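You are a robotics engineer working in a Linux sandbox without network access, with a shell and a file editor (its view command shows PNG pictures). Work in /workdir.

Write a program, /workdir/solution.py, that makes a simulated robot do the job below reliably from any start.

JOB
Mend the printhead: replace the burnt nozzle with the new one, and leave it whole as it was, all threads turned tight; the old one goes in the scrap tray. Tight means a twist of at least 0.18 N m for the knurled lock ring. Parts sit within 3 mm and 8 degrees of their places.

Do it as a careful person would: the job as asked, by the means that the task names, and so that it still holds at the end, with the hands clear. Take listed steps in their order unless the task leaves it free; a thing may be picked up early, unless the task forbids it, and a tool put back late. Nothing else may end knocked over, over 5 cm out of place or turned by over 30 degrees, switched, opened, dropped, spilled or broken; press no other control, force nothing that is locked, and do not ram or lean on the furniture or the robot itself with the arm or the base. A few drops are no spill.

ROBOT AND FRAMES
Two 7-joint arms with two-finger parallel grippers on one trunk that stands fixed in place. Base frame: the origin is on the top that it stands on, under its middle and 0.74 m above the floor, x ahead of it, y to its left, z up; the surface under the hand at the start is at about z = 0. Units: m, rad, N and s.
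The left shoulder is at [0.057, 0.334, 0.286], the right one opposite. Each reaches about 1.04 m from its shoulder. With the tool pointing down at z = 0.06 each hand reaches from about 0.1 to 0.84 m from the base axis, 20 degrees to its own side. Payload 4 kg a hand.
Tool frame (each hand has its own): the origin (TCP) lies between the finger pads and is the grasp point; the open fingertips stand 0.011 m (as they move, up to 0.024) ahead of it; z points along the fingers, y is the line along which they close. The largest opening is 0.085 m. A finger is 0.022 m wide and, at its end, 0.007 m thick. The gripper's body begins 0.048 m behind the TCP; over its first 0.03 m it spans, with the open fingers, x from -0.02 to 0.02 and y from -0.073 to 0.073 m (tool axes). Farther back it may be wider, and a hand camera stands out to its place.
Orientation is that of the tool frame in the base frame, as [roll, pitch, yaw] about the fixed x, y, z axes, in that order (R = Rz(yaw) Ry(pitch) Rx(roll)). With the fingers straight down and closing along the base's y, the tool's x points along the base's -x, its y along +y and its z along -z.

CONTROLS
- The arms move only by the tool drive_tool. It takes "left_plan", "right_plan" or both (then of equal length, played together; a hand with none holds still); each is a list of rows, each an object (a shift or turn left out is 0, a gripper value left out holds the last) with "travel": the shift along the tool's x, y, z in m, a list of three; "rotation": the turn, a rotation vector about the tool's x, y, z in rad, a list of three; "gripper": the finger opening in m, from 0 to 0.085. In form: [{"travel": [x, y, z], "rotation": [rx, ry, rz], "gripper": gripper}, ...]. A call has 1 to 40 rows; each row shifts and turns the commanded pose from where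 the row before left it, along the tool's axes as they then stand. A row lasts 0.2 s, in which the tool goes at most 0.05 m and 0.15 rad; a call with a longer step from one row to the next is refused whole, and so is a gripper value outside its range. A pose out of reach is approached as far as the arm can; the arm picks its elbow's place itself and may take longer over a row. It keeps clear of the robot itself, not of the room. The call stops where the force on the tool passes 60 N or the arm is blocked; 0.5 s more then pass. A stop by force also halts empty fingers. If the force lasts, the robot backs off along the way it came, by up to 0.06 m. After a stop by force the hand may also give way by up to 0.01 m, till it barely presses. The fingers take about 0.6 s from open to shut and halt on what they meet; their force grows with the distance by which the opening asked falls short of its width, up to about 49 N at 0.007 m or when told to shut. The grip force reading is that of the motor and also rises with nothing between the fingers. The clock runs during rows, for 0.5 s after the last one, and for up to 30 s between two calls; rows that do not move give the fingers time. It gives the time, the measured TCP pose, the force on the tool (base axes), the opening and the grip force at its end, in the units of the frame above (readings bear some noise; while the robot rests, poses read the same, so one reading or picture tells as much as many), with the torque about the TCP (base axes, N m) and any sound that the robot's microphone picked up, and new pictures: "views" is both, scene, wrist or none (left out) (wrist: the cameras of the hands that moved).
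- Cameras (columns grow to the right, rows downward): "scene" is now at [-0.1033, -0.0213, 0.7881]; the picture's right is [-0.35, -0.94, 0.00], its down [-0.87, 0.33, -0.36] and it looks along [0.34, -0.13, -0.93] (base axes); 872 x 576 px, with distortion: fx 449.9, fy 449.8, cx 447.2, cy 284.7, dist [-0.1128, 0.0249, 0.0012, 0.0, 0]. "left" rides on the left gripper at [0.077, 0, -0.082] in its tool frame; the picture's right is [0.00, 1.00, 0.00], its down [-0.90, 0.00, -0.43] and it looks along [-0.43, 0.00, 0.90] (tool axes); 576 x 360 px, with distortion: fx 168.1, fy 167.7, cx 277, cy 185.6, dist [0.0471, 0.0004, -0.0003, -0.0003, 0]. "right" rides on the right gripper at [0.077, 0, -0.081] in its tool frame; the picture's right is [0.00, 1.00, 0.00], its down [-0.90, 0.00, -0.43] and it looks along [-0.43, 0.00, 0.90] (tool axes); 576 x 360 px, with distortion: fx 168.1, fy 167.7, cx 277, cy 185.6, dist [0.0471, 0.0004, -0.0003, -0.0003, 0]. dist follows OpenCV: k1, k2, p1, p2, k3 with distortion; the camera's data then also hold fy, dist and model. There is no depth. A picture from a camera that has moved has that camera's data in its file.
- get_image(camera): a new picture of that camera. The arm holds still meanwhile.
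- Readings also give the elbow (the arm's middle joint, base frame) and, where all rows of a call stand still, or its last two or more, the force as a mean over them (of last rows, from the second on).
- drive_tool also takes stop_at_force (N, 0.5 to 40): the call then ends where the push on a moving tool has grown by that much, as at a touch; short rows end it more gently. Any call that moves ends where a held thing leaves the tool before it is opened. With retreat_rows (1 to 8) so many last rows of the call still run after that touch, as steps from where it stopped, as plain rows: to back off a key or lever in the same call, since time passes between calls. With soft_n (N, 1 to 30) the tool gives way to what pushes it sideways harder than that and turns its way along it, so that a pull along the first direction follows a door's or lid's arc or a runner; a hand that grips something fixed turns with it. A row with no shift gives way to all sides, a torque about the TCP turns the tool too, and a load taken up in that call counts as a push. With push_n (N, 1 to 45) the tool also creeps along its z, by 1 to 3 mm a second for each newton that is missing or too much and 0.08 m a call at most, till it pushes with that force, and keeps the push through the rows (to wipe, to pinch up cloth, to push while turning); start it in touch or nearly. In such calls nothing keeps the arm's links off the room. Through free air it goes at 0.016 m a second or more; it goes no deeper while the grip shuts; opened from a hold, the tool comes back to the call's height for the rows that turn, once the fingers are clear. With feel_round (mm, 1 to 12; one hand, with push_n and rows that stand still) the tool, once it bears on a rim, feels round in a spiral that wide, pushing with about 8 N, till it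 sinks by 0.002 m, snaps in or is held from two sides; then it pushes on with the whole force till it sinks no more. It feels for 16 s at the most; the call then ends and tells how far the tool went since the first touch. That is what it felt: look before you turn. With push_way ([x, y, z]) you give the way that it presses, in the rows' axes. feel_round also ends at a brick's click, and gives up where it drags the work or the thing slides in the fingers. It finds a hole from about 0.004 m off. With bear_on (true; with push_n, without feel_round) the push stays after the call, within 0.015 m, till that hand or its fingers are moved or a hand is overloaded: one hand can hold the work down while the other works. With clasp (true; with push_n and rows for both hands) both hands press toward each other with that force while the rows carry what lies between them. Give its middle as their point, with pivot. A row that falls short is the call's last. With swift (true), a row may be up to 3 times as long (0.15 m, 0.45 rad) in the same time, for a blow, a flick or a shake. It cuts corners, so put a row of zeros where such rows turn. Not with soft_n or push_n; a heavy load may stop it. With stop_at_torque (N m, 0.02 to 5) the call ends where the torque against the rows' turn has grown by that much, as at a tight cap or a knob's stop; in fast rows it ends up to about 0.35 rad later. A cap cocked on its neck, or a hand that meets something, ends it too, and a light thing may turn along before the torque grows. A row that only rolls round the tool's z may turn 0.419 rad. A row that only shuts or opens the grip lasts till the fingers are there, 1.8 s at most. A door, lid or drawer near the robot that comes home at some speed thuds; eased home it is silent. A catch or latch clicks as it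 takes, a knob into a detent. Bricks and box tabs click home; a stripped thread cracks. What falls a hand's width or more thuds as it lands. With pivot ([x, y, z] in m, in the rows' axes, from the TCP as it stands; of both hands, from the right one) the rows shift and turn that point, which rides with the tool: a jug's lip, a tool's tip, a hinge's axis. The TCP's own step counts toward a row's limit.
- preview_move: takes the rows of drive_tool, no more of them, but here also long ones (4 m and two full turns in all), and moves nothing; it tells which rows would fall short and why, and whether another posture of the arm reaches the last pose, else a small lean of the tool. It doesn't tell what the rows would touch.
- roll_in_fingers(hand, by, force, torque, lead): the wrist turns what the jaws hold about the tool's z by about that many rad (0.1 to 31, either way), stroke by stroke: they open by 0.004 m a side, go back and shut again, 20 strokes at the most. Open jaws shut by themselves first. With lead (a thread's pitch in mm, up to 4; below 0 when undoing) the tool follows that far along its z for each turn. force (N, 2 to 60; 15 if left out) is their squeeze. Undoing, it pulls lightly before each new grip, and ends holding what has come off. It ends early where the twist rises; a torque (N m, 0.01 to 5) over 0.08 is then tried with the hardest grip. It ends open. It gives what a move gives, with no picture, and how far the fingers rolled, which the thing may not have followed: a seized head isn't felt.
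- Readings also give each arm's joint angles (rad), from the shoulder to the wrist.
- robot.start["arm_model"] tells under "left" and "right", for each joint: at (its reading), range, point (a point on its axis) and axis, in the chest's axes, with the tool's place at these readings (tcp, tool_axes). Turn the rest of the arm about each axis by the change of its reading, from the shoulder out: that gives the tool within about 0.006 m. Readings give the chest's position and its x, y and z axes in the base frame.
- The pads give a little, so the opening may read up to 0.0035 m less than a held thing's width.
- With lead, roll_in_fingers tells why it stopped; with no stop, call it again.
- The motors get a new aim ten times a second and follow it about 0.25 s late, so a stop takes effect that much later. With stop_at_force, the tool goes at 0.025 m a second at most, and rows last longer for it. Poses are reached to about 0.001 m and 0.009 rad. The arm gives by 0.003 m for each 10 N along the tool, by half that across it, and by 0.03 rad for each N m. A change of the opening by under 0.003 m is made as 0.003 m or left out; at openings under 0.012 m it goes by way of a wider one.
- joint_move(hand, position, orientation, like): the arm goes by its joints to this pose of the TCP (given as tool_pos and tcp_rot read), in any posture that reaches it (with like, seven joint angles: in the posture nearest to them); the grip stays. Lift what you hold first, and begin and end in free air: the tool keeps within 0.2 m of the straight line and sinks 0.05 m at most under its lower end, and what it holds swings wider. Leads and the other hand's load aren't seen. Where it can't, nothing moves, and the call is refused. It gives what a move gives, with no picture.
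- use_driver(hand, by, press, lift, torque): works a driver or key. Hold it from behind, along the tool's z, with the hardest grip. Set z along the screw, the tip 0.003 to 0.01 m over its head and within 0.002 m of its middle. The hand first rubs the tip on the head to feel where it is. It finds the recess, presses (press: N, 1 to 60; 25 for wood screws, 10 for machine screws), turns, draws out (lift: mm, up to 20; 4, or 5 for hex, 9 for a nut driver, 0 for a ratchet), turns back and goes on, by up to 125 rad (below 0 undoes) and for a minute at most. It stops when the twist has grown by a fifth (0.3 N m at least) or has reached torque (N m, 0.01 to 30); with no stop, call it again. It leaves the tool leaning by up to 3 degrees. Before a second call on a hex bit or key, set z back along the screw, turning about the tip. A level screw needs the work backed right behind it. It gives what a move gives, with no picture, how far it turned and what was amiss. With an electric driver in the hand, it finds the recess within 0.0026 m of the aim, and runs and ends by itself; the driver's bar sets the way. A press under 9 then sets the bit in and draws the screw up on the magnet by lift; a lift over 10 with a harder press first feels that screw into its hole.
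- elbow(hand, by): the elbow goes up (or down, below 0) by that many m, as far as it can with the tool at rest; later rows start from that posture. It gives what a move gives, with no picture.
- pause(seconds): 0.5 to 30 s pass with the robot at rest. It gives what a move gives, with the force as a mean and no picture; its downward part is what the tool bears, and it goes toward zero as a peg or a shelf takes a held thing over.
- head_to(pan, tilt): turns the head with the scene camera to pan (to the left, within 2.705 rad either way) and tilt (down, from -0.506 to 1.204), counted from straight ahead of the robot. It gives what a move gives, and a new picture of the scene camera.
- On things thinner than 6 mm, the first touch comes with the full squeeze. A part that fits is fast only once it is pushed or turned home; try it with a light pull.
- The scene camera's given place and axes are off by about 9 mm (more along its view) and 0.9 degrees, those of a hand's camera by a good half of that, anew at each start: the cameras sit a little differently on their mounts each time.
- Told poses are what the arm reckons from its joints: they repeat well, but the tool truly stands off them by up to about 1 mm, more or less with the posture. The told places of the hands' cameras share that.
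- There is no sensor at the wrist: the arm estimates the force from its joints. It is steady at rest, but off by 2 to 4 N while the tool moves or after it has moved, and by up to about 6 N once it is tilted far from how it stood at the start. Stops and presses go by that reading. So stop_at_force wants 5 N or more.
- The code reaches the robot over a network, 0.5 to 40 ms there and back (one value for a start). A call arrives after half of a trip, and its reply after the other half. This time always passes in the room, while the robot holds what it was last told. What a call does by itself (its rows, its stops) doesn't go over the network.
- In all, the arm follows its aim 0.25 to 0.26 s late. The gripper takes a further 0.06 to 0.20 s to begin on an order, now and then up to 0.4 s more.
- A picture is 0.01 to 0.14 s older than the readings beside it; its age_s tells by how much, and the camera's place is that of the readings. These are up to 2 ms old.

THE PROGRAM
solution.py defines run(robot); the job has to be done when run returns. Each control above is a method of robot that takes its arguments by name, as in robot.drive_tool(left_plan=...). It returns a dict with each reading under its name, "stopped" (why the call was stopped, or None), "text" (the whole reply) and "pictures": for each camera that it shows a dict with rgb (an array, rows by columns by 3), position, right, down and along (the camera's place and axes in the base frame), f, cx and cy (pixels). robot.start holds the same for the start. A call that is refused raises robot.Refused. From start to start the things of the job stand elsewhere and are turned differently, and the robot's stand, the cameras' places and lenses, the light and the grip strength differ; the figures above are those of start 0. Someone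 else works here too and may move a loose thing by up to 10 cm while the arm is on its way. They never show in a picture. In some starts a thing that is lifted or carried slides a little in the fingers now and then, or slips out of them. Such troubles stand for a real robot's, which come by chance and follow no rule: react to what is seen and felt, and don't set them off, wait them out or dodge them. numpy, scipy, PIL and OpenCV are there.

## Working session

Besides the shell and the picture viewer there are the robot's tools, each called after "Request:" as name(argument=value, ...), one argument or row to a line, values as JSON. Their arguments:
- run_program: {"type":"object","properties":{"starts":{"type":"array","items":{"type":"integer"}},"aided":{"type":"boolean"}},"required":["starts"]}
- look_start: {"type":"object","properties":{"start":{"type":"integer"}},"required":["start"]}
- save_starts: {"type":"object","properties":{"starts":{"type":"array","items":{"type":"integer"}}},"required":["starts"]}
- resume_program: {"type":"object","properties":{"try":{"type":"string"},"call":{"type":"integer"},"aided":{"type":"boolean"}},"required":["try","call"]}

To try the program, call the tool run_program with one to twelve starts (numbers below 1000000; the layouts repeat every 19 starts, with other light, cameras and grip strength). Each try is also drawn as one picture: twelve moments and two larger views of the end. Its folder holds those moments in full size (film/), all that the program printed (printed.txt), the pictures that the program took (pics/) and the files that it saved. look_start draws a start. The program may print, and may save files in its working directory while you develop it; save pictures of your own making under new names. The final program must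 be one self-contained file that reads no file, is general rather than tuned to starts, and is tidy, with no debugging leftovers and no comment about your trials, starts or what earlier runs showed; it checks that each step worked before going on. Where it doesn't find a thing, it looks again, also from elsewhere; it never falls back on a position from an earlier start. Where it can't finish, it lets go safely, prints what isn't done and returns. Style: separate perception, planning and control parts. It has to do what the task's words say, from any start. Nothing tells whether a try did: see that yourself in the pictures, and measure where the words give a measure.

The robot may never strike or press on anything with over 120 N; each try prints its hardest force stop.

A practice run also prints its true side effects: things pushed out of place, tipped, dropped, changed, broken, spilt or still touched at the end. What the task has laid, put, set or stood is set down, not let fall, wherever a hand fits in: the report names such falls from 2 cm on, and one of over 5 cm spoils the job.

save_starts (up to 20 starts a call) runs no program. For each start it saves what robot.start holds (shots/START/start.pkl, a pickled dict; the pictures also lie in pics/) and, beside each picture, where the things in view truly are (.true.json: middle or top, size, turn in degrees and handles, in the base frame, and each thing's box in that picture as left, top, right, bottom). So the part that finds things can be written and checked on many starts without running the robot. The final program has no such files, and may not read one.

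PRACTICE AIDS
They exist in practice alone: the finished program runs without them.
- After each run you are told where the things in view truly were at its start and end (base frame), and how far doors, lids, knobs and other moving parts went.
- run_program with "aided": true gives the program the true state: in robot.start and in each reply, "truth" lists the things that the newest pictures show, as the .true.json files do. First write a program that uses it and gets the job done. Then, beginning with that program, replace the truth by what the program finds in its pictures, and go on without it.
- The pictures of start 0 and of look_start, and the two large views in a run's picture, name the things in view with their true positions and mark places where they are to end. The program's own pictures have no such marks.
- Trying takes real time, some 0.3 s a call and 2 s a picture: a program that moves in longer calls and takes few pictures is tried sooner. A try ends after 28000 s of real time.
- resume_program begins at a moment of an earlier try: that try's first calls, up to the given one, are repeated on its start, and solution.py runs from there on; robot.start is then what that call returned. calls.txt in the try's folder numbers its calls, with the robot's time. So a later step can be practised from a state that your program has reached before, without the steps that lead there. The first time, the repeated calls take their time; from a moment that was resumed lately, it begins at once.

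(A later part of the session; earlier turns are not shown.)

```bash
cd /workdir && sed -n 1001,1460p solution.py
```

```text
    for _ in range(3):
        remaining = np.minimum(remaining, (moves[1:-1, 1:-1] + remaining).min(1, initial=np.inf))
    totals = moves[0, 1:-1] + remaining
    return stops[totals.argmin()] if np.isfinite(totals).any() else None


def drag_starts(part, pose, _):
    """Poses of the fingertips from which open fingers take a lying part by its ends."""
    hands = [hand_pose(pose.apply(part.centre), pose.heading + side * np.pi / 2) for side in (-1, 1)]
    return [hand.shifted(aside * hand.R[:, 0]) for hand in hands for aside in (0.0, -0.006, 0.006)]


def push_starts(part, pose, way):
    """Poses of the fingertips from which shut fingers push a part one way."""
    centre, fingers = pose.apply(part.centre), hand_spheres(0.0) - vec(0, 0, tips_ahead(0.0), 0)
    behind = centre + (((pose.apply(part.points()) - centre) @ way).min() - 0.016) * way
    hands = [hand_pose(behind + aside * np.cross(UP, way), k * np.pi / 8, lean)
             for aside in (0.0, -0.006, 0.006) for k in range(16) for lean in (0.0, 0.4, 0.8)]
    gaps = clearance(np.array([hand.apply(fingers[:, :3]) for hand in hands]), fingers[:, 3], [part.body(pose)])
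    return list(itertools.compress(hands, gaps > 0.001))


def choose_sweep(planner, part, pose, starts):
    """(cost, first pose, last pose) of the stroke along the table that brings the part to where it lies freest."""
    points, best = pose.apply(part.points()), (np.inf, None, None)
    level = max(points[:, 2].min(), 0) + 0.002
    obstacles = [obstacle for obstacle in planner.obstacles if obstacle is not TABLE]
    for way in circle(1, 0, 16):
        gaps = clearance(points + np.linspace(0, SWEEP - 0.005, 8)[:, None, None] * way, 0.0, obstacles)
        if gaps.min() < min(gaps[0], 0) - 0.003:
            continue
        firsts = [tips.shifted(-tips_ahead(0.0) * tips.axis) for tips in starts(part, pose, way)]
        firsts = [first.shifted(UP * (level - planner.lowest(first))) for first in firsts]
        for first in itertools.compress(firsts, planner.room(firsts) > 0.0015 if firsts else ()):
            last = first.shifted(SWEEP * way)
            freedom = min(gaps[-1], 0.06) - 0.5 * max(CRAMPED - last.p[0], 0)
            cost = angle_between(first.axis, -UP) + planner.distrust(first.shifted(0.03 * UP)) - 60 * freedom
            stroke = [first.shifted(HEADROOM * UP), *straight(first, last, 0.015), last.shifted(HEADROOM * UP)]
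            if cost < best[0] and planner.room(stroke).min() > 0.0015:
                best = (cost, first, last)
    return best


def settled_hold(tool, part, pose):
    """A part's pose in the tool frame once the pads have brought it into their middle plane."""
    hold = tool.inverse() @ pose
    R = turn(swing(hold.axis, hold.axis * (1, 0, 1))) @ hold.R
    return Pose(hold.apply(part.middle) * (1, 0, 1) - R @ part.middle, R)


class Bench:
    """What is known of the things on the table."""

    def __init__(self):
        self.fixtures, self.parts = {}, {}
        self.overview = None    # a picture that shows where the table is bare

    def obstacles(self, but=None):
        bodies = [body for fixture, pose in self.fixtures.items() for body in fixture.bodies(pose)]
        return MAST + bodies + [part.body(pose) for part, pose in self.parts.items() if part is not but]

    def seat(self, part):
        return Pose(self.fixtures[PRINTHEAD].p + UP * part.seat)

    def is_mounted(self, pose):
        """Whether a part in this pose is on the printhead's axis."""
        return norm((pose.p - self.fixtures[PRINTHEAD].p)[:2]) < 0.006 and pose.tilt < 0.3

    def is_in_tray(self, part, pose):
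        ends = self.fixtures[TRAY].inverse().apply(pose.apply([(0, 0, 0), (0, 0, part.length)]))
        return (np.abs(ends[:, :2]) < np.array(TRAY.size[:2]) / 2).all() and ends[:, 2].min() < 0.015

    def tray_goals(self):
        """Poses in which a nozzle is let go on the tray's floor: lying, or well leant over."""
        floor, poses = self.fixtures[TRAY].p + 0.006 * UP, []
        for heading in np.arange(16) * np.pi / 8:
            poses += spins(Pose(floor, about_z(heading)) @ Pose(vec(-0.022, 0, 0), about_y(0.85)))
            poses += spins(BURNT.resting(floor, LYING, heading).shifted(floor[2] * UP))
        return poses

    def spots(self, part):
        """Free places on the table near the printhead, the best first."""
        head = self.fixtures[PRINTHEAD].p
        places = np.array([place for place in grid(head, 0.24, 0.02) if place[0] > 0.1])
        columns = places[:, None] + np.array([0.01, 0.06, 0.11])[:, None] * UP
        room = clearance(columns, part.radius, self.obstacles(part))
        from_new = np.linalg.norm(places - self.parts[NEW].p, axis=1) if part is not NEW and NEW in self.parts else 1.0
        bare = self.overview.sample(self.overview.colours["wood"], places[:, None] + circle(0.035, 0, 12)).mean(1)
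        worth = (4 * np.minimum(room, 0.06) + np.minimum(from_new, 0.2) + 0.2 * bare
                 - np.linalg.norm(places - head, axis=1))
        return [places[k] for k in (-worth).argsort() if room[k] > 0.03 and bare[k] > 0.5]

    def stops(self, part):
        """The poses in which the part can rest on a few free places far apart, upright ones first."""
        places = []
        for spot in self.spots(part):
            if len(places) < 4 and spot[0] > CRAMPED and all(norm(spot - place) > 0.12 for place in places):
                places.append(spot)
        ways = [(UPRIGHT, 0.0)] + [(LYING, k * np.pi / 6) for k in range(12)] + [(UPSIDE_DOWN, 0.0)] * bool(part.bores)
        return [part.resting(place, *way) for way in ways for place in places]

    def without_lookalikes(self, picture, part):
        """The picture without the part's colour on other things that have it too."""
        fixtures = (LEAFLET, TRAY) if part is NEW else (LEAFLET,)
        clouds = [fixture.points(self.fixtures[fixture]) for fixture in fixtures if fixture in self.fixtures]
        if part is BURNT:
            clouds += [pose.apply(np.vstack(other.hulls())) for other, pose in self.parts.items() if other is not part]
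        return picture.without(part.colour, clouds)

    def surface_over(self, place, but):
        """The lowest point over a place that lies within no obstacle."""
        column = place + np.arange(0, 0.15, 0.005)[:, None] * UP
        return column[(clearance(column[:, None], 0.0, self.obstacles(but)) > 0).argmax()]


# ============================================================================
# Control
# ============================================================================


class Rig:
    """The robot, with its newest readings."""

    def __init__(self, robot):
        self.robot, self.readings = robot, robot.start
        self.sounds = []
        self.hands = {name: Hand(self, name) for name in HANDS}

    def call(self, control, **arguments):
        try:
            reply = getattr(self.robot, control)(**arguments)
        except self.robot.Refused as refusal:
            raise Trouble(f"{control} was refused: {refusal}") from refusal
        if "left_tool_pos" in reply:
            self.readings = reply
        self.sounds += [line for line in reply["text"].splitlines() if line.startswith("heard")]
        return reply

    def heard(self, sound):
        return any(sound in line for line in self.sounds)

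    def look(self, pan):
        return Picture(self.call("head_to", pan=pan, tilt=1.2)["pictures"]["scene"])

    def other(self, hand):
        return next(h for h in self.hands.values() if h is not hand)


class Hand:
    """One arm with its gripper. `aim` is the pose that it was last told."""

    def __init__(self, rig, name):
        self.rig, self.name = rig, name
        self.arm = ArmModel(rig.readings["arm_model"][name], rig.readings["chest position"])
        self.aim = self.pose
        self.mount = Pose(np.zeros(3))

    def look(self):
        picture = Picture(self.rig.call("get_image", camera=self.name)["pictures"][self.name])
        picture.camera = picture.camera.remounted(self.mount)
        return picture

    def _reading(self, key):
        return self.rig.readings[f"{self.name}_{key}"]

    @property
    def pose(self):
        return Pose(np.array(self._reading("tool_pos")),
                    Rotation.from_euler("xyz", self._reading("tcp_rot")).as_matrix())

    @property
    def opening(self):
        return self._reading("grip_width")

    @property
    def twist(self):
        return self.arm.twist(self.aim)

    @property
    def at_rest(self):
        return norm(self.pose.p - self.arm.rest.p) < 0.01

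    def _rows(self, poses, step):
        rows, here = [], self.aim
        for pose in poses:
            for there in straight(here, pose, step, 0.14):
                rows.append(({"travel": (here.R.T @ (there.p - here.p)).tolist(),
                              "rotation": turn_vector(here.R.T @ there.R).tolist()}, there))
                here = there
        return rows

    def _drive(self, rows, **options):
        return self.rig.call("drive_tool", **{f"{self.name}_plan": rows}, **options)

    def follow(self, poses, step=0.04, **options):
        """Drive through the poses. Returns why the move ended early, or None."""
        rows = self._rows(poses, step)
        for first in range(0, len(rows), 40):
            batch = rows[first:first + 40]
            reply = self._drive([row for row, _ in batch], **options)
            short = "out of reach" in reply["text"]
            if reply["stopped"] or short:
                self.aim = self.pose
                return reply["stopped"] or "out of reach"
            self.aim = batch[-1][1]
        return None

    def move(self, poses, step=0.04):
        """Drive through free air."""
        stopped = self.follow(poses, step)
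        if stopped:
            raise Trouble(f"the {self.name} hand did not get there: {stopped}")

    def settle(self, goal):
        """Go to a pose nearby, taking out on the way what the arm falls short of its aim."""
        if norm(goal.p - self.aim.p) > 0.008:
            self.move([goal.shifted(0.004 * unit(self.aim.p - goal.p))], 0.015)
        self.aim = Pose(self.pose.p, self.aim.R)
        self.move([goal], 0.004)

    def withdraw(self, distance):
        """Go straight back with empty fingers, which may still be taken for holding something."""
        goal = self.aim.shifted(-distance * self.aim.axis)
        if self.follow([goal], 0.015):
            self.follow([goal], 0.015)

    def feel(self, shift, force=6.0, step=0.004):
        """Shift till something is touched. Returns whether it was."""
        stopped = self.follow([self.aim.shifted(shift)], step, stop_at_force=force)
        if stopped == "out of reach":
            raise Trouble(f"the {self.name} hand is at the end of its reach")
        return stopped is not None

    def press(self, direction, force, rows=5, **options):
        """Push with a steady force from where the tool is."""
        way = (self.pose.R.T @ direction).tolist()
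        reply = self._drive([{}] * rows, push_n=force, push_way=way, **options)
        self.aim = self.pose
        return reply

    def jump(self, goal):
        """Go by the joints to the pose, in the posture that the plans use."""
        self.rig.call("joint_move", hand=self.name, position=goal.p.tolist(),
                      orientation=Rotation.from_matrix(goal.R).as_euler("xyz").tolist(),
                      like=self.arm.posture(goal).tolist())
        self.aim = goal if norm(self.pose.p - goal.p) < 0.003 else self.pose

    def raise_elbow(self):
        elbow = self.arm.solve([self.pose])[1][0]
        if norm(elbow - np.array(self._reading("elbow"))) > 0.06:
            self.rig.call("elbow", hand=self.name, by=0.3)

    def set_opening(self, opening):
        if abs(opening - self.opening) > 0.003:
            self._drive([{"gripper": float(np.clip(opening, 0.0, 0.085))}])

    def roll(self, angle, **options):
        """Turn what is between the fingers. Returns the robot's report."""
        reply = self.rig.call("roll_in_fingers", hand=self.name, by=angle, **options)
        self.aim = self.pose
        return reply


# ============================================================================
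# Handling: finding, taking and placing parts
# ============================================================================


@dataclass
class Load:
    """A part in a hand, with its pose in the tool frame."""
    hand: Hand
    part: Part
    hold: Pose

    @property
    def pose(self):
        return self.hand.pose @ self.hold

    def tool_for(self, pose):
        return pose @ self.hold.inverse()

    def height_over(self, pose):
        return self.pose.p[2] - pose.p[2]

    @property
    def held(self):
        return abs(self.hand.opening - self.part.width) < 0.0035


class Handler:
    """Puts perception, planning and control together."""

    def __init__(self, robot):
        self.rig, self.bench = Rig(robot), Bench()
        self.hands = list(self.rig.hands.values())
        self.axes = {}          # the printhead's axis, as each hand reckons it
        self.load = None
        self.unsure = set()     # parts that may not be where they were last known
        self.witnesses = {}     # the part that has just been located, and the hands that have looked at it
        self.marks_yaw = None   # of the duct's marks as they were at first
        self.attempted = None   # the pose that a hand last set out for
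        self.shunned = []       # such poses that led to trouble

    # ---- Moving about ----

    def planner(self, hand, opening=None, but=None, load=None):
        obstacles = [TABLE] + self.bench.obstacles(but) + self.rig.other(hand).arm.resting_bodies()
        return Planner(hand.arm, obstacles, hand.opening if opening is None else opening, load, self.shunned)

    def grasp_planner(self, hand, part):
        """For the fingers both open and shut round the part."""
        return self.planner(hand, part.width + PLAY, but=part, load=hand_spheres(part.width))

    def try_travel(self, hand, goal, margin=0.015):
        """Go to a pose, if there is a clear way."""
        if goal is not hand.arm.rest:
            self.park(self.rig.other(hand))
        self.attempted = goal
        carried = self.load and self.load.hand is hand
        spheres = load_spheres(self.load.part, self.load.hold) if carried else None
        path = self.planner(hand, load=spheres).path(hand.aim, goal, margin)
        if path is None:
            return False
        hand.move(path)
        hand.raise_elbow()
        return True

    def travel(self, hand, goal, margin=0.015):
        if not self.try_travel(hand, goal, margin):
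            raise Trouble(f"there is no clear way for the {hand.name} hand")

    def park(self, hand):
        if not hand.at_rest:
            self.travel(hand, hand.arm.rest)

    def seat(self, part, hand):
        return Pose(self.axes[hand] + UP * part.seat)

    # ---- Looking ----

    def overviews(self):
        """Pictures of the table: from the head, then from the hands."""
        for hand in self.hands:
            self.park(hand)
        for pan in (0.0, 0.7, -0.7):
            yield self.rig.look(pan)
        for hand in self.hands:
            for y, twist in itertools.product((0.25, 0.0, -0.15), (-1.5, 1.5)):
                pose = hand.arm.outward(vec(0.3, y * np.sign(hand.arm.shoulder[1]), 0.31), twist)
                if self.planner(hand).room([pose])[0] > 0.02:
                    self.travel(hand, pose)
                    yield hand.look()

    def survey(self):
        """Find the printhead and what stands round it, and calibrate the hands' cameras on it."""
        for hand in self.hands:
            hand.jump(hand.arm.rest)
            hand.set_opening(0.06)
        fixtures = self.bench.fixtures
        for picture in self.overviews():
            head = fixtures.get(PRINTHEAD) or find_fixture(PRINTHEAD, [picture], vec(0.35, 0, 0), 0.35)
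            if head:
                fixtures[PRINTHEAD] = head
                self.bench.overview = self.bench.overview or picture
                self.note_fixtures([picture])
            if all(fixture in fixtures for fixture in (PRINTHEAD, TRAY, LEAFLET)):
                break
        for fixture in (PRINTHEAD, TRAY):
            if fixture not in fixtures:
                raise Trouble(f"the {fixture.name} was not found")
        self.bench.parts[DUCT] = self.bench.seat(DUCT)
        pictures = [picture for hand in self.hands for picture in self.calibrate_camera(hand)]
        fixtures[PRINTHEAD] = Pose(np.mean(list(self.axes.values()), 0), fixtures[PRINTHEAD].R)
        self.bench.parts.update({part: self.bench.seat(part) for part in (DUCT, RING, BURNT)})
        self.note_fixtures(pictures)

    def note_fixtures(self, pictures, which=(TRAY, HOLDER, LEAFLET)):
        """Bring the places of the loose fixtures up to date."""
        fixtures = self.bench.fixtures
        for fixture in which:
            known = fixtures.get(fixture)
            around, reach = (known.p, 0.12) if known else (fixtures[PRINTHEAD].p, 0.4)
            pose = find_fixture(fixture, pictures, around, reach)
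            if pose:
                fixtures[fixture] = pose

    def calibrate_camera(self, hand):
        """Look at the duct's marks from all round. That gives the camera's mount and the printhead's axis."""
        duct = self.bench.parts[DUCT]
        high = viewpoints(self.planner(hand), duct.apply(UP * DUCT.length), 1, ahead=0.11, margin=0.04)
        if not high:
            raise Trouble(f"the {hand.name} hand can't get over the printhead")
        self.travel(hand, high[0], margin=0.04)
        pictures = [hand.look()]
        head = find_fixture(PRINTHEAD, pictures, duct.p, 0.05, agreement=0.45)
        if not head:
            raise Trouble(f"the {hand.name} camera doesn't show the printhead")
        self.bench.fixtures[PRINTHEAD] = head
        self.bench.parts[DUCT] = duct = self.bench.seat(DUCT)
        self.note_fixtures(pictures, [LEAFLET])
        for pose in viewpoints(self.planner(hand), duct.apply(UP * DUCT.length), 4, ahead=0.05):
            self.travel(hand, pose)
            pictures.append(hand.look())
        cameras, pixels = [], []
        for picture in pictures:
            marks = find_marks(picture, fit_outline(DUCT, [picture], duct, SLIDE, 0.02).pose.shifted(UP * DUCT.length))
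            if marks:
                cameras.append(picture.camera)
                pixels.append(picture.camera.project(marks.p))
                self.marks_yaw = marks.yaw
        if len(cameras) < 3:
            raise Trouble(f"the {hand.name} camera doesn't show the fan duct's marks")
        hand.mount, self.axes[hand], error = calibrate(cameras, pixels, duct.p)
        if error > 0.001:
            raise Trouble(f"the {hand.name} camera's pictures don't agree with one another")
        for picture in pictures:
            picture.camera = picture.camera.remounted(hand.mount)
        return pictures

    def locate(self, part, hands=None):
        """The part's pose: it is looked for where it was last, then wherever its colour shows."""
        known = self.bench.parts.get(part)
        found = known and self.inspect(part, known.apply(part.middle), hands or self.hands)
        if not found:
            inspections = (self.inspect(part, place, self.hands) for place in self.likely_places(part))
            found = next(filter(None, inspections), None)
        if not found:
            raise Trouble(f"the {part.name} was not found")
        pose, hand, picture = found
        if part.bores and known and known.stance == pose.stance == LYING and known.axis @ pose.axis < -0.7:
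            pose = pose @ part.reversal     # from the side its ends look much alike
        if part is DUCT and known and pose.tilt < 0.1:
            pose = with_duct_turn(picture, pose, known, self.marks_yaw)
        self.bench.parts[part] = pose
        self.witnesses = {part: {hand, *self.witnesses.get(part, ())}}
        self.unsure.discard(part)
        return pose

    def locate_loose_parts(self):
        """Bring up to date all parts that lie about."""
        for part, pose in list(self.bench.parts.items()):
            if not self.bench.is_mounted(pose) and not self.bench.is_in_tray(part, pose):
                with contextlib.suppress(Trouble):
                    self.locate(part)

    def likely_places(self, part):
        tried = []
        for picture in self.overviews():
            for pixel in blobs(self.bench.without_lookalikes(picture, part), part)[:6]:
                place = picture.camera.onto_level(pixel, part.middle[2])
                if norm(place - self.bench.fixtures[PRINTHEAD].p) < 0.6 and all(norm(place - t) > 0.03 for t in tried):
                    tried.append(place)
                    yield place

    def look_round(self, part, place, hands):
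        """The hand that can best look at a place from several sides, and its pictures."""
        place = self.bench.surface_over(place, part)
        ahead = max(0.035 + part.length / 2, 0.072 - place[2])
        options = [(hand, viewpoints(self.planner(hand, 0.06), place, 3, ahead)) for hand in hands]
```

```bash
cd /workdir && sed -n 1461,1879p solution.py
```

```text
        hand, views = max(options, key=lambda option: sum(0.5 - pose.axis[2] for pose in option[1])
                          - 0.3 * norm(option[0].pose.p - place))
        twists = [abs(hand.arm.twist(view) - hand.twist) for view in views]
        pictures = []
        for view in views[::-1] if views and twists[-1] < twists[0] else views:
            if self.try_travel(hand, view):
                hand.set_opening(0.06)
                pictures.append(hand.look())
            else:
                self.shunned.append(view)
        self.note_fixtures(pictures, [f for f in (TRAY, HOLDER) if pictures and f in self.bench.fixtures
                                      and norm(self.bench.fixtures[f].p - place) < 0.15])
        return hand, [self.bench.without_lookalikes(picture, part) for picture in pictures]

    def inspect(self, part, place, hands, again=2):
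        """Look for the part at a place and round it. Returns its pose, the hand that saw it and a picture."""
        hand, pictures = self.look_round(part, place, hands)
        for point in meeting_points(part, pictures, place)[:3]:
            sighting = find_pose(part, pictures, point)
            if sighting.agreement > 0.4 and norm(point - place) > 0.025 and again:
                self.bench.parts[part] = sighting.pose
                return self.inspect(part, point, self.hands, again - 1)
            if sighting.agreement > 0.55:
                return sighting.pose, hand, pictures[-1]
        return None

    def check_place(self, hand, part, pose, slack):
        """Make sure that the hand's camera shows the part in this pose. Returns the picture."""
        picture = self.bench.without_lookalikes(hand.look(), part)
        sighting = fit_outline(part, [picture], pose, SLIDE, 0.004)
        aside = np.cross(sighting.pose.p - pose.p, unit(pose.apply(part.middle) - picture.camera.pose.p))
        if sighting.agreement < 0.3 or norm(aside) > slack:
            raise Trouble(f"the {part.name} isn't where it should be")
        return picture

    # ---- Taking and placing ----

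    def plan_grasp(self, part, goals):
        """The hand that takes the part and its grasp, or None. A hand that is at work already is preferred."""
        pose = self.bench.parts[part]
        plans = [(*choose_grasp(self.grasp_planner(hand, part), part, pose, goals(hand)), hand) for hand in self.hands]
        _, grasp, hand = min(plans, key=lambda plan: plan[0] + 0.15 * plan[2].at_rest)
        return grasp and (hand, grasp)

    def plan_move(self, part, goals):
        """The hand, its grasp, and the pose to set the part down in first if it lies badly for its goals."""
        pose, stop = self.bench.parts[part], None
        plan = part.is_ready(pose) and self.plan_grasp(part, goals)
        if not plan:
            stop = first_stop(part, pose, self.bench.stops(part),
                              [(self.grasp_planner(hand, part), goals(hand)) for hand in self.hands])
            plan = stop and self.plan_grasp(part, lambda hand: spins(stop))
        return (*plan, stop) if plan else (None, None, None)

    def plan_sweep(self, part):
        """(hand, its opening, first pose, last pose). A lying part is dragged by its ends if it can be, else pushed."""
        pose = self.bench.parts[part]
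        if self.bench.is_mounted(pose):
            raise Trouble(f"no hand can take the {part.name} off the {PRINTHEAD.name}")
        drag, push = (drag_starts, part.length, PLAY), (push_starts, 0.0, 0.0)
        for starts, width, play in (drag, push) if pose.stance == LYING else (push,):
            planners = {hand: self.planner(hand, width + play, part, hand_spheres(width)) for hand in self.hands}
            plans = [(*choose_sweep(planner, part, pose, starts), hand) for hand, planner in planners.items()]
            _, first, last, hand = min(plans, key=lambda plan: plan[0])
            if first:
                return hand, width + play, first, last
        raise Trouble(f"no hand can take the {part.name} where it is")

    def sweep(self, part):
        """Bring a part that no hand can take to a freer place."""
        self.witnesses = {}
        self.unsure.add(part)
        hand, opening, first, last = self.plan_sweep(part)
        hand.set_opening(opening)
        self.travel(hand, first.shifted(HEADROOM * UP))
        self.approach(hand, part, first)
        hand.set_opening(min(opening, part.length - 0.004))
        hand.feel(last.p - first.p, 8)
        hand.set_opening(opening)
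        hand.move([hand.aim.shifted(HEADROOM * UP)], 0.015)
        self.locate(part)

    def reach_round(self, hand, part, tool):
        """Bring the open fingers round the part."""
        self.witnesses = {}
        self.unsure.add(part)
        hand.set_opening(part.width + PLAY)
        self.travel(hand, tool.shifted(-APPROACH * tool.axis))
        self.approach(hand, part, tool)

    @staticmethod
    def approach(hand, part, tool):
        """Go the last stretch towards a part, ready to stop at a touch."""
        hand.settle(hand.aim.shifted(0.004 * unit(tool.p - hand.aim.p)))
        if hand.feel(tool.p - hand.aim.p, 9) and norm(hand.pose.p - tool.p) > 0.002:
            raise Trouble(f"the fingers met something on their way to the {part.name}")

    def grip(self, hand, part, pose):
        """Shut the fingers on the part; if they come down on its flange, then a little higher."""
        for rise in (0.0, 0.002, 0.004):
            hand.set_opening(part.width - 0.012)
            load = Load(hand, part, settled_hold(hand.pose, part, pose.shifted(rise * pose.axis)))
            if load.held:
                return load
            on_flange = part.width < hand.opening < 2 * part.radius + 0.003
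            hand.set_opening(part.width + PLAY)
            if not on_flange:
                break
            hand.settle(hand.aim.shifted(0.002 * pose.axis))
        if part is BURNT:
            del self.bench.parts[part]
        raise Trouble(f"the fingers didn't shut on the {part.name}")

    def take(self, part, goals):
        """Grip the part so that it can go to one of goals(hand), and lift it clear."""
        for _ in range(12):
            hand, grasp, stop = self.plan_move(part, goals)
            pose = self.bench.parts[part]
            if not hand:
                self.sweep(part)
                continue
            if self.bench.is_mounted(pose):
                pose = Pose(self.axes[hand] + UP * pose.p[2], pose.R)
                self.reach_round(hand, part, pose @ grasp)
                self.lift(self.grip(hand, part, pose), part.depth + 0.004)
            elif hand in self.witnesses.get(part, ()):
                self.reach_round(hand, part, pose @ grasp)
                self.check_place(hand, part, pose, 0.003)
                self.lift(self.grip(hand, part, pose), 0.03)
            else:
                self.locate(part, [hand])
                self.witnesses[part].add(hand)
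                continue
            if not stop:
                return
            self.set_down(spins(stop))
            self.locate(part)
        raise Trouble(f"the {part.name} can't be brought to lie well")

    def lift(self, load, height):
        self.load = load
        self.bench.parts.pop(load.part, None)
        start = load.hand.aim
        load.hand.move(straight(start, start.shifted(0.012 * UP), 0.002) + [start.shifted(height * UP)], 0.01)
        self.check_held()

    def check_held(self):
        if not self.load.held:
            raise Trouble(f"the {self.load.part.name} has left the fingers")

    def hover(self, goals, height):
        """Carry the load over the easiest of the goals. Returns that goal."""
        hand, part = self.load.hand, self.load.part
        cost, goal = choose_goal(self.grasp_planner(hand, part), self.load.hold, goals)
        if not np.isfinite(cost):
            raise Trouble(f"the {hand.name} hand can't put the {part.name} down there")
        self.travel(hand, self.load.tool_for(goal).shifted(height * UP))
        self.check_held()
        return goal

    def lower(self, goal, height):
        """Lower the load from over its goal till it touches."""
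        load = self.load
        load.hand.settle(load.tool_for(goal).shifted(height * UP))
        load.hand.feel(-(height + 0.008) * UP, 8, 0.003)
        self.check_held()

    def let_go(self):
        load, self.load = self.load, None
        self.bench.parts[load.part] = load.pose
        load.hand.set_opening(load.part.width + PLAY)
        load.hand.withdraw(APPROACH)

    def spot_goals(self, part, hand):
        """Upright poses at the best free place that the hand reaches well from above."""
        planner = self.grasp_planner(hand, part)
        for spot in self.bench.spots(part):
            poses = [hand.arm.outward(spot + UP * height, twist) for height in (0.05, 0.1) for twist in (-1, 0, 1)]
            if planner.room(poses).min() > 0.015 and not planner.distrust(poses[1]):
                return spins(part.resting(spot))
        return []

    def set_down(self, goals):
        """Put the load on the table. It touches early if it has slid down in the fingers."""
        part, goal = self.load.part, self.hover(goals, 0.036)
        self.lower(goal, 0.028)
        if self.load.height_over(goal) > max(part.length - part.reach, 0.015):
            raise Trouble(f"the {part.name} met something over the table")
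        self.let_go()

    def set_aside(self):
        """Put the load on a free place: upright, if it is held so that it can stand."""
        hand, part = self.load.hand, self.load.part
        for goals in [self.spot_goals(part, hand), *map(spins, self.bench.stops(part))]:
            if np.isfinite(choose_goal(self.grasp_planner(hand, part), self.load.hold, goals)[0]):
                return self.set_down(goals)
        raise Trouble(f"there is no free place for the {part.name}")

    def unload(self):
        """Put the load down on whatever lies beneath it."""
        if self.load:
            self.load.hand.feel(-self.load.hand.pose.p[2] * UP, 8)
            self.let_go()

    def recover(self):
        """After a trouble: nothing stays in the fingers, and they stand free."""
        load, self.witnesses = self.load, {}
        if load and load.held:
            over_seat = norm((load.pose.p - self.bench.fixtures[PRINTHEAD].p)[:2]) < 0.02
            load.hand.move([load.hand.aim.shifted(UP * (load.part.depth if over_seat else 0.02))], 0.01)
            self.set_aside()
            return
        if load:
            self.load, part, lost_at = None, load.part, load.pose
            guess = self.bench.seat(part) if self.bench.is_mounted(lost_at) else part.resting(lost_at.p)
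            self.bench.parts[part] = guess.spun(lost_at.yaw)
        for hand in self.hands:
            if hand.pose.p[2] < 0.15:
                hand.withdraw(APPROACH)


# ============================================================================
# The job
# ============================================================================

PITCH = 1.0              # of the lock ring's thread, mm
THREAD = 0.003           # the ring comes off this far above its seat
TORQUE = 0.4             # N m, well over what counts as tight
STRADDLE = 0.024         # the opening at which the fingers pass the nozzle and meet the duct's top
DUCT_ASKEW = 0.07        # rad; a duct that is turned more than this from how it sat is put on anew
ATTEMPTS = 8


class Job(Handler):
    """The steps. Each sets out from what is known of the parts, so that it can be tried again."""

    def __init__(self, robot):
        super().__init__(robot)
        self.ring_turn = 0.0    # how far the ring has been screwed on since it came off

    def is_on(self, part):
        """Whether the part is on the printhead. The burnt nozzle hardly shows there, and is felt for instead."""
        if not self.was_on(part) or part in self.unsure and part is not BURNT:
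            self.locate(part)
        return self.was_on(part)

    def was_on(self, part):
        return part in self.bench.parts and self.bench.is_mounted(self.bench.parts[part])

    def seat_goals(self, part, hand):
        return spins(self.seat(part, hand), 1 if part is DUCT else 24)

    def find_new_nozzle(self):
        self.locate(NEW)

    def take_duct_off(self):
        if self.is_on(DUCT):
            self.take(DUCT, partial(self.spot_goals, DUCT))
            self.set_aside()

    def ring_tool(self, hand, twist):
        return hand.arm.outward(self.seat(RING, hand).p + UP * (THREAD + RING.reach + tips_ahead(RING.width)), twist)

    def working_hand(self, room):
        """A hand for which room(hand) is above zero. The shoulder farther from the printhead leaves the arm freer."""
        able = [hand for hand in self.hands if room(hand).min() > 0.001]
        if not able:
            raise Trouble("no hand has room to work over the printhead")
        return max(able, key=lambda hand: norm((hand.arm.shoulder - self.axes[hand])[:2]))

    def turn_ring(self, way, **options):
        """Roll the ring on (1) or off (-1) till the robot tells of a stop. Returns the hand and that stop."""
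        hand = self.working_hand(lambda hand: self.grasp_planner(hand, RING).room(
            [self.ring_tool(hand, twist) for twist in np.linspace(-2.4, 2.4, 17)]))
        first = self.ring_tool(hand, 2.0 * way)
        self.reach_round(hand, RING, first)
        for _ in range(9):
            reply = hand.roll(4.0 * way, lead=PITCH * way, **options)
            self.ring_turn += reply["fingers rolled"]
            if reply["stopped"]:
                return hand, reply["stopped"]
            if hand.opening < RING.width:
                raise Trouble(f"the fingers are not on the {RING.name}")
            hand.move([self.ring_tool(hand, twist) for twist in np.linspace(hand.twist, 2.0 * way, 9)])
            hand.settle(first)
        raise Trouble(f"the {RING.name} turns without end")

    def take_ring_off(self):
        if self.is_on(RING):
            hand, stop = self.turn_ring(-1, force=30)
            load = Load(hand, RING, Pose(vec(0, 0, RING.reach + tips_ahead(RING.width)), FINGERS_DOWN))
            if "come off" not in stop or not load.held:
                raise Trouble(f"the {RING.name} didn't come off: {stop}")
            self.ring_turn = 0.0
            self.lift(load, RING.depth - THREAD)
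            self.set_aside()

    def scrap_burnt_nozzle(self):
        if not self.is_on(BURNT) and self.bench.is_in_tray(BURNT, self.bench.parts[BURNT]):
            return
        self.take(BURNT, lambda hand: self.bench.tray_goals())
        hand = self.load.hand
        for _ in range(3):
            goal, tray = self.hover(self.bench.tray_goals(), 0.035), self.bench.fixtures[TRAY]
            self.note_fixtures([hand.look()], [TRAY])
            if norm(self.bench.fixtures[TRAY].p - tray.p) < 0.008:
                break
        self.lower(goal, 0.03)
        if self.load.height_over(goal) > 0.008:
            raise Trouble(f"the {BURNT.name} met something over the {TRAY.name}")
        self.let_go()
        if not self.bench.is_in_tray(BURNT, self.locate(BURNT)):
            raise Trouble(f"the {BURNT.name} doesn't lie in the {TRAY.name}")

    def put_on(self, part, slack):
        """Take the part and lower it onto the printhead, to within `slack` of its seat."""
        self.take(part, partial(self.seat_goals, part))
        hand = self.load.hand
        goal = self.hover(self.seat_goals(part, hand), part.depth + 0.008)
        self.lower(goal, part.depth)
        for search in ({}, {"feel_round": 4}):
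            if self.load.height_over(goal) > slack:
                hand.press(-UP, 10, **search)
                self.check_held()
        if self.load.height_over(goal) > slack:
            raise Trouble(f"the {part.name} doesn't go down to its seat")
        self.let_go()
        self.confirm_seat(hand, part)

    def confirm_seat(self, hand, part):
        picture, seat = self.check_place(hand, part, self.seat(part, hand), 0.005), self.bench.seat(part)
        self.bench.parts[part] = with_duct_turn(picture, seat, seat, self.marks_yaw) if part is DUCT else seat
        self.unsure.discard(part)

    def put_new_nozzle_in(self):
        if not self.is_on(NEW):
            self.put_on(NEW, 0.005)

    def screw_ring_on(self):
        if not self.is_on(RING):
            self.ring_turn = 0.0
            self.put_on(RING, THREAD + 0.003)
        hand, stop = self.turn_ring(1, force=15, torque=TORQUE)
        hand.withdraw(APPROACH)
        if "torque asked for" not in stop:
            raise Trouble(f"the {RING.name} isn't tight: {stop}")
        self.confirm_seat(hand, RING)
        if self.ring_turn < 0.7 * 2 * np.pi * THREAD * 1000 / PITCH:
            self.take_ring_off()
            raise Trouble(f"the {RING.name} jammed before the end of its thread")

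    def press_tool(self, hand):
        """The pose in which the fingertips stand on the duct's top, on either side of the nozzle."""
        return hand.arm.outward(self.axes[hand] + UP * (DUCT_TOP + tips_ahead(STRADDLE)))

    def put_duct_on(self):
        for _ in range(3):
            if not self.is_on(DUCT) or abs(self.bench.parts[DUCT].yaw) > DUCT_ASKEW:
                self.rig.sounds.clear()
                self.put_on(DUCT, 0.005)
        hand = self.working_hand(lambda hand: self.planner(hand, STRADDLE, but=DUCT).room([self.press_tool(hand)]))
        self.unsure.add(DUCT)
        self.travel(hand, self.press_tool(hand).shifted(0.025 * UP))
        hand.set_opening(STRADDLE)
        hand.settle(self.press_tool(hand).shifted(0.008 * UP))
        hand.feel(-0.012 * UP, 8, 0.003)
        for force in (25, 35, 45):
            hand.press(-UP, force, rows=8)
            if self.rig.heard("snap"):
                break
        hand.withdraw(APPROACH)
        if not self.rig.heard("snap"):
            raise Trouble(f"the {DUCT.name} didn't snap home")
        self.confirm_seat(hand, DUCT)

    def clear_hands(self):
        for hand in self.hands:
            self.park(hand)

    def attempt(self, step):
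        """Do a step, setting things right and trying again after each trouble."""
        for tries in range(ATTEMPTS):
            try:
                if tries:
                    self.recover()
                    self.locate_loose_parts()
                return step()
            except SETBACKS as trouble:
                print(f"Trouble: {trouble}.")
                if self.attempted:
                    self.shunned.append(self.attempted)
        raise Trouble("it failed too often")

    def give_up(self):
        """Leave nothing in the fingers, and take the hands clear."""
        for step in (self.recover, self.unload, self.clear_hands):
            with contextlib.suppress(*SETBACKS):
                step()


def run(robot):
    job = Job(robot)
    steps = [("find the printhead", job.survey),
             ("find the new nozzle", job.find_new_nozzle),
             ("take the fan duct off", job.take_duct_off),
             ("unscrew the lock ring", job.take_ring_off),
             ("put the burnt nozzle in the scrap tray", job.scrap_burnt_nozzle),
             ("put the new nozzle in", job.put_new_nozzle_in),
             ("screw the lock ring tight", job.screw_ring_on),
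             ("press the fan duct home", job.put_duct_on),
             ("take the hands clear", job.clear_hands)]
    for index, (_, step) in enumerate(steps):
        try:
            job.attempt(step)
        except Trouble:
            job.give_up()
            print("Not done: " + "; ".join(name for name, _ in steps[index:]) + ".")
            return
    print("Done.")
```

Request:
run_program(
  starts=[85,86,87,88,89,90,91,92,93,94,95,96],
  aided=false,
)

```text
start 85: the program ran to its end; ended at 586 s after 217 calls; force stops 0; side effects: none; picture: runs/035_start85/film.png
truly, at the start (base frame, m): new nozzle middle [0.165, 0.196, 0.023], turned 133.0 degrees; fan duct middle [0.34, 0.115, 0.087], turned -90.0 degrees; burnt nozzle middle [0.34, 0.115, 0.097], turned -90.0 degrees; scrap tray top [0.34, -0.125, 0.004], turned -90.0 degrees; scrap tray middle [0.34, -0.125, 0.013], turned -90.0 degrees; printhead leaflet middle [0.538, 0.143, 0.133], turned -96.0 degrees; nozzle holder middle [0.32, 0.305, 0.014], turned -90.0 degrees
truly, at the end (base frame, m): new nozzle middle [0.34, 0.115, 0.097], turned 118.0 degrees; knurled lock ring middle [0.34, 0.115, 0.094], turned -137.0 degrees; fan duct middle [0.34, 0.115, 0.087], turned -90.0 degrees; burnt nozzle middle [0.34, -0.127, 0.012], turned -171.0 degrees; scrap tray top [0.34, -0.125, 0.004], turned -90.0 degrees; nozzle holder middle [0.32, 0.305, 0.014], turned -90.0 degrees; printhead leaflet middle [0.538, 0.143, 0.133], turned -96.0 degrees; scrap tray middle [0.34, -0.125, 0.013], turned -90.0 degrees
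Trouble: the fan duct has left the fingers.
Done.

start 86: the program ran to its end; ended at 576 s after 201 calls; force stops 0; side effects: none; picture: runs/035_start86/film.png
truly, at the start (base frame, m): new nozzle middle [0.275, -0.133, 0.023], turned 106.0 degrees; fan duct middle [0.34, -0.035, 0.087], turned -90.0 degrees; burnt nozzle middle [0.34, -0.035, 0.097], turned -90.0 degrees; scrap tray top [0.34, -0.275, 0.004], turned -90.0 degrees; printhead leaflet middle [0.575, 0.076, 0.133], turned -89.0 degrees; scrap tray middle [0.34, -0.275, 0.013], turned -90.0 degrees; nozzle holder middle [0.32, 0.155, 0.014], turned -90.0 degrees
truly, at the end (base frame, m): new nozzle middle [0.34, -0.035, 0.097], turned 107.0 degrees; knurled lock ring middle [0.34, -0.035, 0.094], turned -117.0 degrees; fan duct middle [0.34, -0.035, 0.087], turned -90.0 degrees; burnt nozzle middle [0.337, -0.288, 0.012], turned -10.0 degrees; scrap tray top [0.34, -0.276, 0.004], turned -90.0 degrees; scrap tray middle [0.34, -0.276, 0.013], turned -90.0 degrees; nozzle holder middle [0.32, 0.155, 0.014], turned -90.0 degrees; printhead leaflet middle [0.575, 0.076, 0.133], turned -89.0 degrees
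Done.

start 87: the program ran to its end; ended at 594 s after 207 calls; force stops 0; side effects: none; picture: runs/035_start87/film.png
truly, at the start (base frame, m): new nozzle middle [0.075, 0.063, 0.023], turned -150.0 degrees; knurled lock ring middle [0.19, -0.085, 0.094], turned -90.0 degrees; fan duct middle [0.19, -0.085, 0.087], turned -90.0 degrees; burnt nozzle middle [0.19, -0.085, 0.097], turned -90.0 degrees; scrap tray top [0.19, -0.325, 0.004], turned -90.0 degrees; printhead leaflet middle [0.482, -0.082, 0.133], turned -92.0 degrees; nozzle holder middle [0.17, 0.105, 0.014], turned -90.0 degrees
truly, at the end (base frame, m): new nozzle middle [0.19, -0.085, 0.097], turned -164.0 degrees; knurled lock ring middle [0.19, -0.085, 0.094], turned -142.0 degrees; fan duct middle [0.19, -0.085, 0.087], turned -89.0 degrees; burnt nozzle middle [0.185, -0.315, 0.012], turned -29.0 degrees; scrap tray top [0.19, -0.326, 0.004], turned -90.0 degrees; scrap tray middle [0.19, -0.326, 0.013], turned -90.0 degrees; printhead leaflet middle [0.482, -0.082, 0.133], turned -92.0 degrees
Done.

start 88: the program ran to its end; ended at 586 s after 200 calls; force stops 0; side effects: none; picture: runs/035_start88/film.png
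truly, at the start (base frame, m): new nozzle middle [0.284, 0.236, 0.023], turned 79.0 degrees; fan duct middle [0.34, 0.115, 0.087], turned -90.0 degrees; burnt nozzle middle [0.34, 0.115, 0.097], turned -90.0 degrees; scrap tray top [0.34, -0.125, 0.004], turned -90.0 degrees; nozzle holder middle [0.32, 0.305, 0.014], turned -90.0 degrees; scrap tray middle [0.34, -0.125, 0.013], turned -90.0 degrees; printhead leaflet middle [0.565, 0.113, 0.133], turned -89.0 degrees
truly, at the end (base frame, m): new nozzle middle [0.34, 0.115, 0.097], turned 64.0 degrees; fan duct middle [0.34, 0.115, 0.087], turned -90.0 degrees; burnt nozzle middle [0.348, -0.133, 0.012], turned -35.0 degrees; scrap tray top [0.34, -0.125, 0.004], turned -90.0 degrees; nozzle holder middle [0.32, 0.305, 0.014], turned -90.0 degrees; scrap tray middle [0.34, -0.125, 0.013], turned -90.0 degrees; printhead leaflet middle [0.565, 0.113, 0.133], turned -89.0 degrees
Done.

start 89: the program ran to its end; ended at 654 s after 224 calls; force stops 0; side effects: none; picture: runs/035_start89/film.png
truly, at the start (base frame, m): new nozzle middle [0.28, -0.005, 0.008], turned 122.0 degrees; fan duct middle [0.29, 0.115, 0.087], turned -90.0 degrees; burnt nozzle middle [0.29, 0.115, 0.097], turned -90.0 degrees; scrap tray top [0.29, -0.125, 0.004], turned -90.0 degrees; scrap tray middle [0.29, -0.125, 0.013], turned -90.0 degrees; printhead leaflet middle [0.545, 0.154, 0.133], turned -77.0 degrees; nozzle holder middle [0.27, 0.305, 0.014], turned -90.0 degrees
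truly, at the end (base frame, m): new nozzle middle [0.29, 0.115, 0.097], turned -176.0 degrees; knurled lock ring middle [0.29, 0.115, 0.094], turned -147.0 degrees; fan duct middle [0.29, 0.115, 0.087], turned -90.0 degrees; burnt nozzle middle [0.293, -0.119, 0.012], turned -12.0 degrees; scrap tray top [0.29, -0.125, 0.004], turned -90.0 degrees; nozzle holder middle [0.271, 0.321, 0.014], turned -87.0 degrees; printhead leaflet middle [0.545, 0.154, 0.133], turned -77.0 degrees; scrap tray middle [0.29, -0.125, 0.013], turned -90.0 degrees
Done.

start 90: the program ran to its end; ended at 567 s after 200 calls; force stops 0; side effects: none; picture: runs/035_start90/film.png
truly, at the start (base frame, m): new nozzle middle [0.212, 0.037, 0.023], turned -73.0 degrees; knurled lock ring middle [0.34, 0.015, 0.094], turned -90.0 degrees; fan duct middle [0.34, 0.015, 0.087], turned -90.0 degrees; burnt nozzle middle [0.34, 0.015, 0.097], turned -90.0 degrees; scrap tray top [0.34, -0.225, 0.004], turned -90.0 degrees; nozzle holder middle [0.32, 0.205, 0.014], turned -90.0 degrees; scrap tray middle [0.34, -0.225, 0.013], turned -90.0 degrees; printhead leaflet middle [0.592, -0.051, 0.133], turned -100.0 degrees
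truly, at the end (base frame, m): new nozzle middle [0.34, 0.015, 0.097], turned -88.0 degrees; fan duct middle [0.34, 0.015, 0.087], turned -90.0 degrees; burnt nozzle middle [0.348, -0.23, 0.012], turned -154.0 degrees; scrap tray top [0.34, -0.225, 0.004], turned -90.0 degrees; scrap tray middle [0.34, -0.225, 0.013], turned -90.0 degrees; nozzle holder middle [0.32, 0.205, 0.014], turned -90.0 degrees
Done.

start 91: the program ran to its end; ended at 558 s after 194 calls; force stops 0; side effects: none; picture: runs/035_start91/film.png
truly, at the start (base frame, m): new nozzle middle [0.339, -0.014, 0.023], turned 85.0 degrees; fan duct middle [0.24, -0.085, 0.087], turned -90.0 degrees; burnt nozzle middle [0.24, -0.085, 0.097], turned -90.0 degrees; scrap tray top [0.24, -0.325, 0.004], turned -90.0 degrees; printhead leaflet middle [0.501, -0.206, 0.133], turned -95.0 degrees; scrap tray middle [0.24, -0.325, 0.013], turned -90.0 degrees
truly, at the end (base frame, m): new nozzle middle [0.24, -0.085, 0.097], turned 69.0 degrees; knurled lock ring middle [0.24, -0.085, 0.094], turned -134.0 degrees; fan duct middle [0.24, -0.085, 0.087], turned -90.0 degrees; burnt nozzle middle [0.245, -0.323, 0.012], turned -59.0 degrees; scrap tray top [0.24, -0.325, 0.004], turned -90.0 degrees; printhead leaflet middle [0.501, -0.206, 0.133], turned -95.0 degrees; scrap tray middle [0.24, -0.325, 0.013], turned -90.0 degrees; nozzle holder middle [0.22, 0.105, 0.014], turned -90.0 degrees
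Done.

start 92: the program ran to its end; ended at 616 s after 230 calls; force stops 0; side effects: none; picture: runs/035_start92/film.png
truly, at the start (base frame, m): new nozzle middle [0.214, 0.116, 0.031], turned 39.0 degrees; fan duct middle [0.34, -0.035, 0.087], turned -90.0 degrees; burnt nozzle middle [0.34, -0.035, 0.097], turned -90.0 degrees; scrap tray top [0.34, -0.275, 0.004], turned -90.0 degrees; printhead leaflet middle [0.583, -0.037, 0.133], turned -107.0 degrees; scrap tray middle [0.34, -0.275, 0.013], turned -90.0 degrees; nozzle holder middle [0.225, 0.082, 0.014], turned -65.0 degrees
truly, at the end (base frame, m): new nozzle middle [0.34, -0.035, 0.097], turned 9.0 degrees; knurled lock ring middle [0.34, -0.035, 0.094], turned -118.0 degrees; fan duct middle [0.34, -0.035, 0.087], turned -120.0 degrees; burnt nozzle middle [0.344, -0.271, 0.012], turned -34.0 degrees; scrap tray top [0.34, -0.276, 0.004], turned -90.0 degrees; scrap tray middle [0.34, -0.276, 0.013], turned -90.0 degrees
Trouble: the left hand did not get there: stopped in row 7 (left hand): the held thing left the tool; the commanded pose is now the measured one.
Done.

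start 93: the program ran to its end; ended at 566 s after 202 calls; force stops 0; side effects: none; picture: runs/035_start93/film.png
truly, at the start (base frame, m): new nozzle middle [0.063, 0.104, 0.023], turned 150.0 degrees; fan duct middle [0.29, 0.115, 0.087], turned -90.0 degrees; burnt nozzle middle [0.29, 0.115, 0.097], turned -90.0 degrees; scrap tray top [0.29, -0.125, 0.004], turned -90.0 degrees; printhead leaflet middle [0.53, 0.07, 0.133], turned -70.0 degrees; scrap tray middle [0.29, -0.125, 0.013], turned -90.0 degrees; nozzle holder middle [0.27, 0.305, 0.014], turned -90.0 degrees
truly, at the end (base frame, m): new nozzle middle [0.29, 0.115, 0.097], turned 121.0 degrees; knurled lock ring middle [0.29, 0.115, 0.094], turned -146.0 degrees; fan duct middle [0.29, 0.115, 0.087], turned -90.0 degrees; burnt nozzle middle [0.295, -0.135, 0.012], turned -126.0 degrees; scrap tray top [0.29, -0.125, 0.004], turned -90.0 degrees; nozzle holder middle [0.27, 0.305, 0.014], turned -90.0 degrees; scrap tray middle [0.29, -0.125, 0.013], turned -90.0 degrees; printhead leaflet middle [0.53, 0.07, 0.133], turned -70.0 degrees
Done.

start 94: the program ran to its end; ended at 523 s after 191 calls; force stops 0; side effects: none; picture: runs/035_start94/film.png
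truly, at the start (base frame, m): new nozzle middle [0.158, 0.343, 0.023], turned 46.0 degrees; knurled lock ring middle [0.29, 0.065, 0.094], turned -90.0 degrees; fan duct middle [0.29, 0.065, 0.087], turned -90.0 degrees; burnt nozzle middle [0.29, 0.065, 0.097], turned -90.0 degrees; scrap tray top [0.29, -0.175, 0.004], turned -90.0 degrees; printhead leaflet middle [0.486, 0.157, 0.133], turned -99.0 degrees; scrap tray middle [0.29, -0.175, 0.013], turned -90.0 degrees; nozzle holder middle [0.27, 0.255, 0.014], turned -90.0 degrees
truly, at the end (base frame, m): new nozzle middle [0.29, 0.065, 0.097], turned 108.0 degrees; knurled lock ring middle [0.29, 0.065, 0.094], turned -137.0 degrees; fan duct middle [0.29, 0.065, 0.087], turned -89.0 degrees; burnt nozzle middle [0.301, -0.177, 0.012], turned -15.0 degrees; scrap tray top [0.29, -0.175, 0.004], turned -90.0 degrees; printhead leaflet middle [0.486, 0.157, 0.133], turned -99.0 degrees; nozzle holder middle [0.27, 0.255, 0.014], turned -90.0 degrees; scrap tray middle [0.29, -0.175, 0.013], turned -90.0 degrees
Done.

start 95: the program ran to its end; ended at 547 s after 195 calls; force stops 0; side effects: none; picture: runs/035_start95/film.png
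truly, at the start (base frame, m): new nozzle middle [0.158, 0.051, 0.023], turned -156.0 degrees; knurled lock ring middle [0.29, 0.065, 0.094], turned -90.0 degrees; fan duct middle [0.29, 0.065, 0.087], turned -90.0 degrees; burnt nozzle middle [0.29, 0.065, 0.097], turned -90.0 degrees; scrap tray top [0.29, -0.175, 0.004], turned -90.0 degrees; scrap tray middle [0.29, -0.175, 0.013], turned -90.0 degrees; printhead leaflet middle [0.622, -0.008, 0.133], turned -90.0 degrees; nozzle holder middle [0.27, 0.255, 0.014], turned -90.0 degrees
truly, at the end (base frame, m): new nozzle middle [0.29, 0.065, 0.097], turned -172.0 degrees; fan duct middle [0.29, 0.065, 0.087], turned -90.0 degrees; burnt nozzle middle [0.3, -0.176, 0.012], turned -14.0 degrees; scrap tray top [0.29, -0.174, 0.004], turned -90.0 degrees; nozzle holder middle [0.27, 0.255, 0.014], turned -90.0 degrees; scrap tray middle [0.29, -0.174, 0.013], turned -90.0 degrees
Done.

start 96: the program ran to its end; ended at 540 s after 193 calls; force stops 0; side effects: none; picture: runs/035_start96/film.png
truly, at the start (base frame, m): new nozzle middle [0.18, 0.06, 0.023], turned 156.0 degrees; fan duct middle [0.34, 0.115, 0.087], turned -90.0 degrees; burnt nozzle middle [0.34, 0.115, 0.097], turned -90.0 degrees; scrap tray top [0.34, -0.125, 0.004], turned -90.0 degrees; nozzle holder middle [0.32, 0.305, 0.014], turned -90.0 degrees; scrap tray middle [0.34, -0.125, 0.013], turned -90.0 degrees; printhead leaflet middle [0.653, 0.112, 0.133], turned -88.0 degrees
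truly, at the end (base frame, m): new nozzle middle [0.34, 0.115, 0.097], turned 139.0 degrees; fan duct middle [0.34, 0.115, 0.087], turned -90.0 degrees; burnt nozzle middle [0.339, -0.131, 0.012], turned -170.0 degrees; scrap tray top [0.34, -0.125, 0.004], turned -90.0 degrees; nozzle holder middle [0.32, 0.305, 0.014], turned -90.0 degrees; scrap tray middle [0.34, -0.125, 0.013], turned -90.0 degrees
Done.
```

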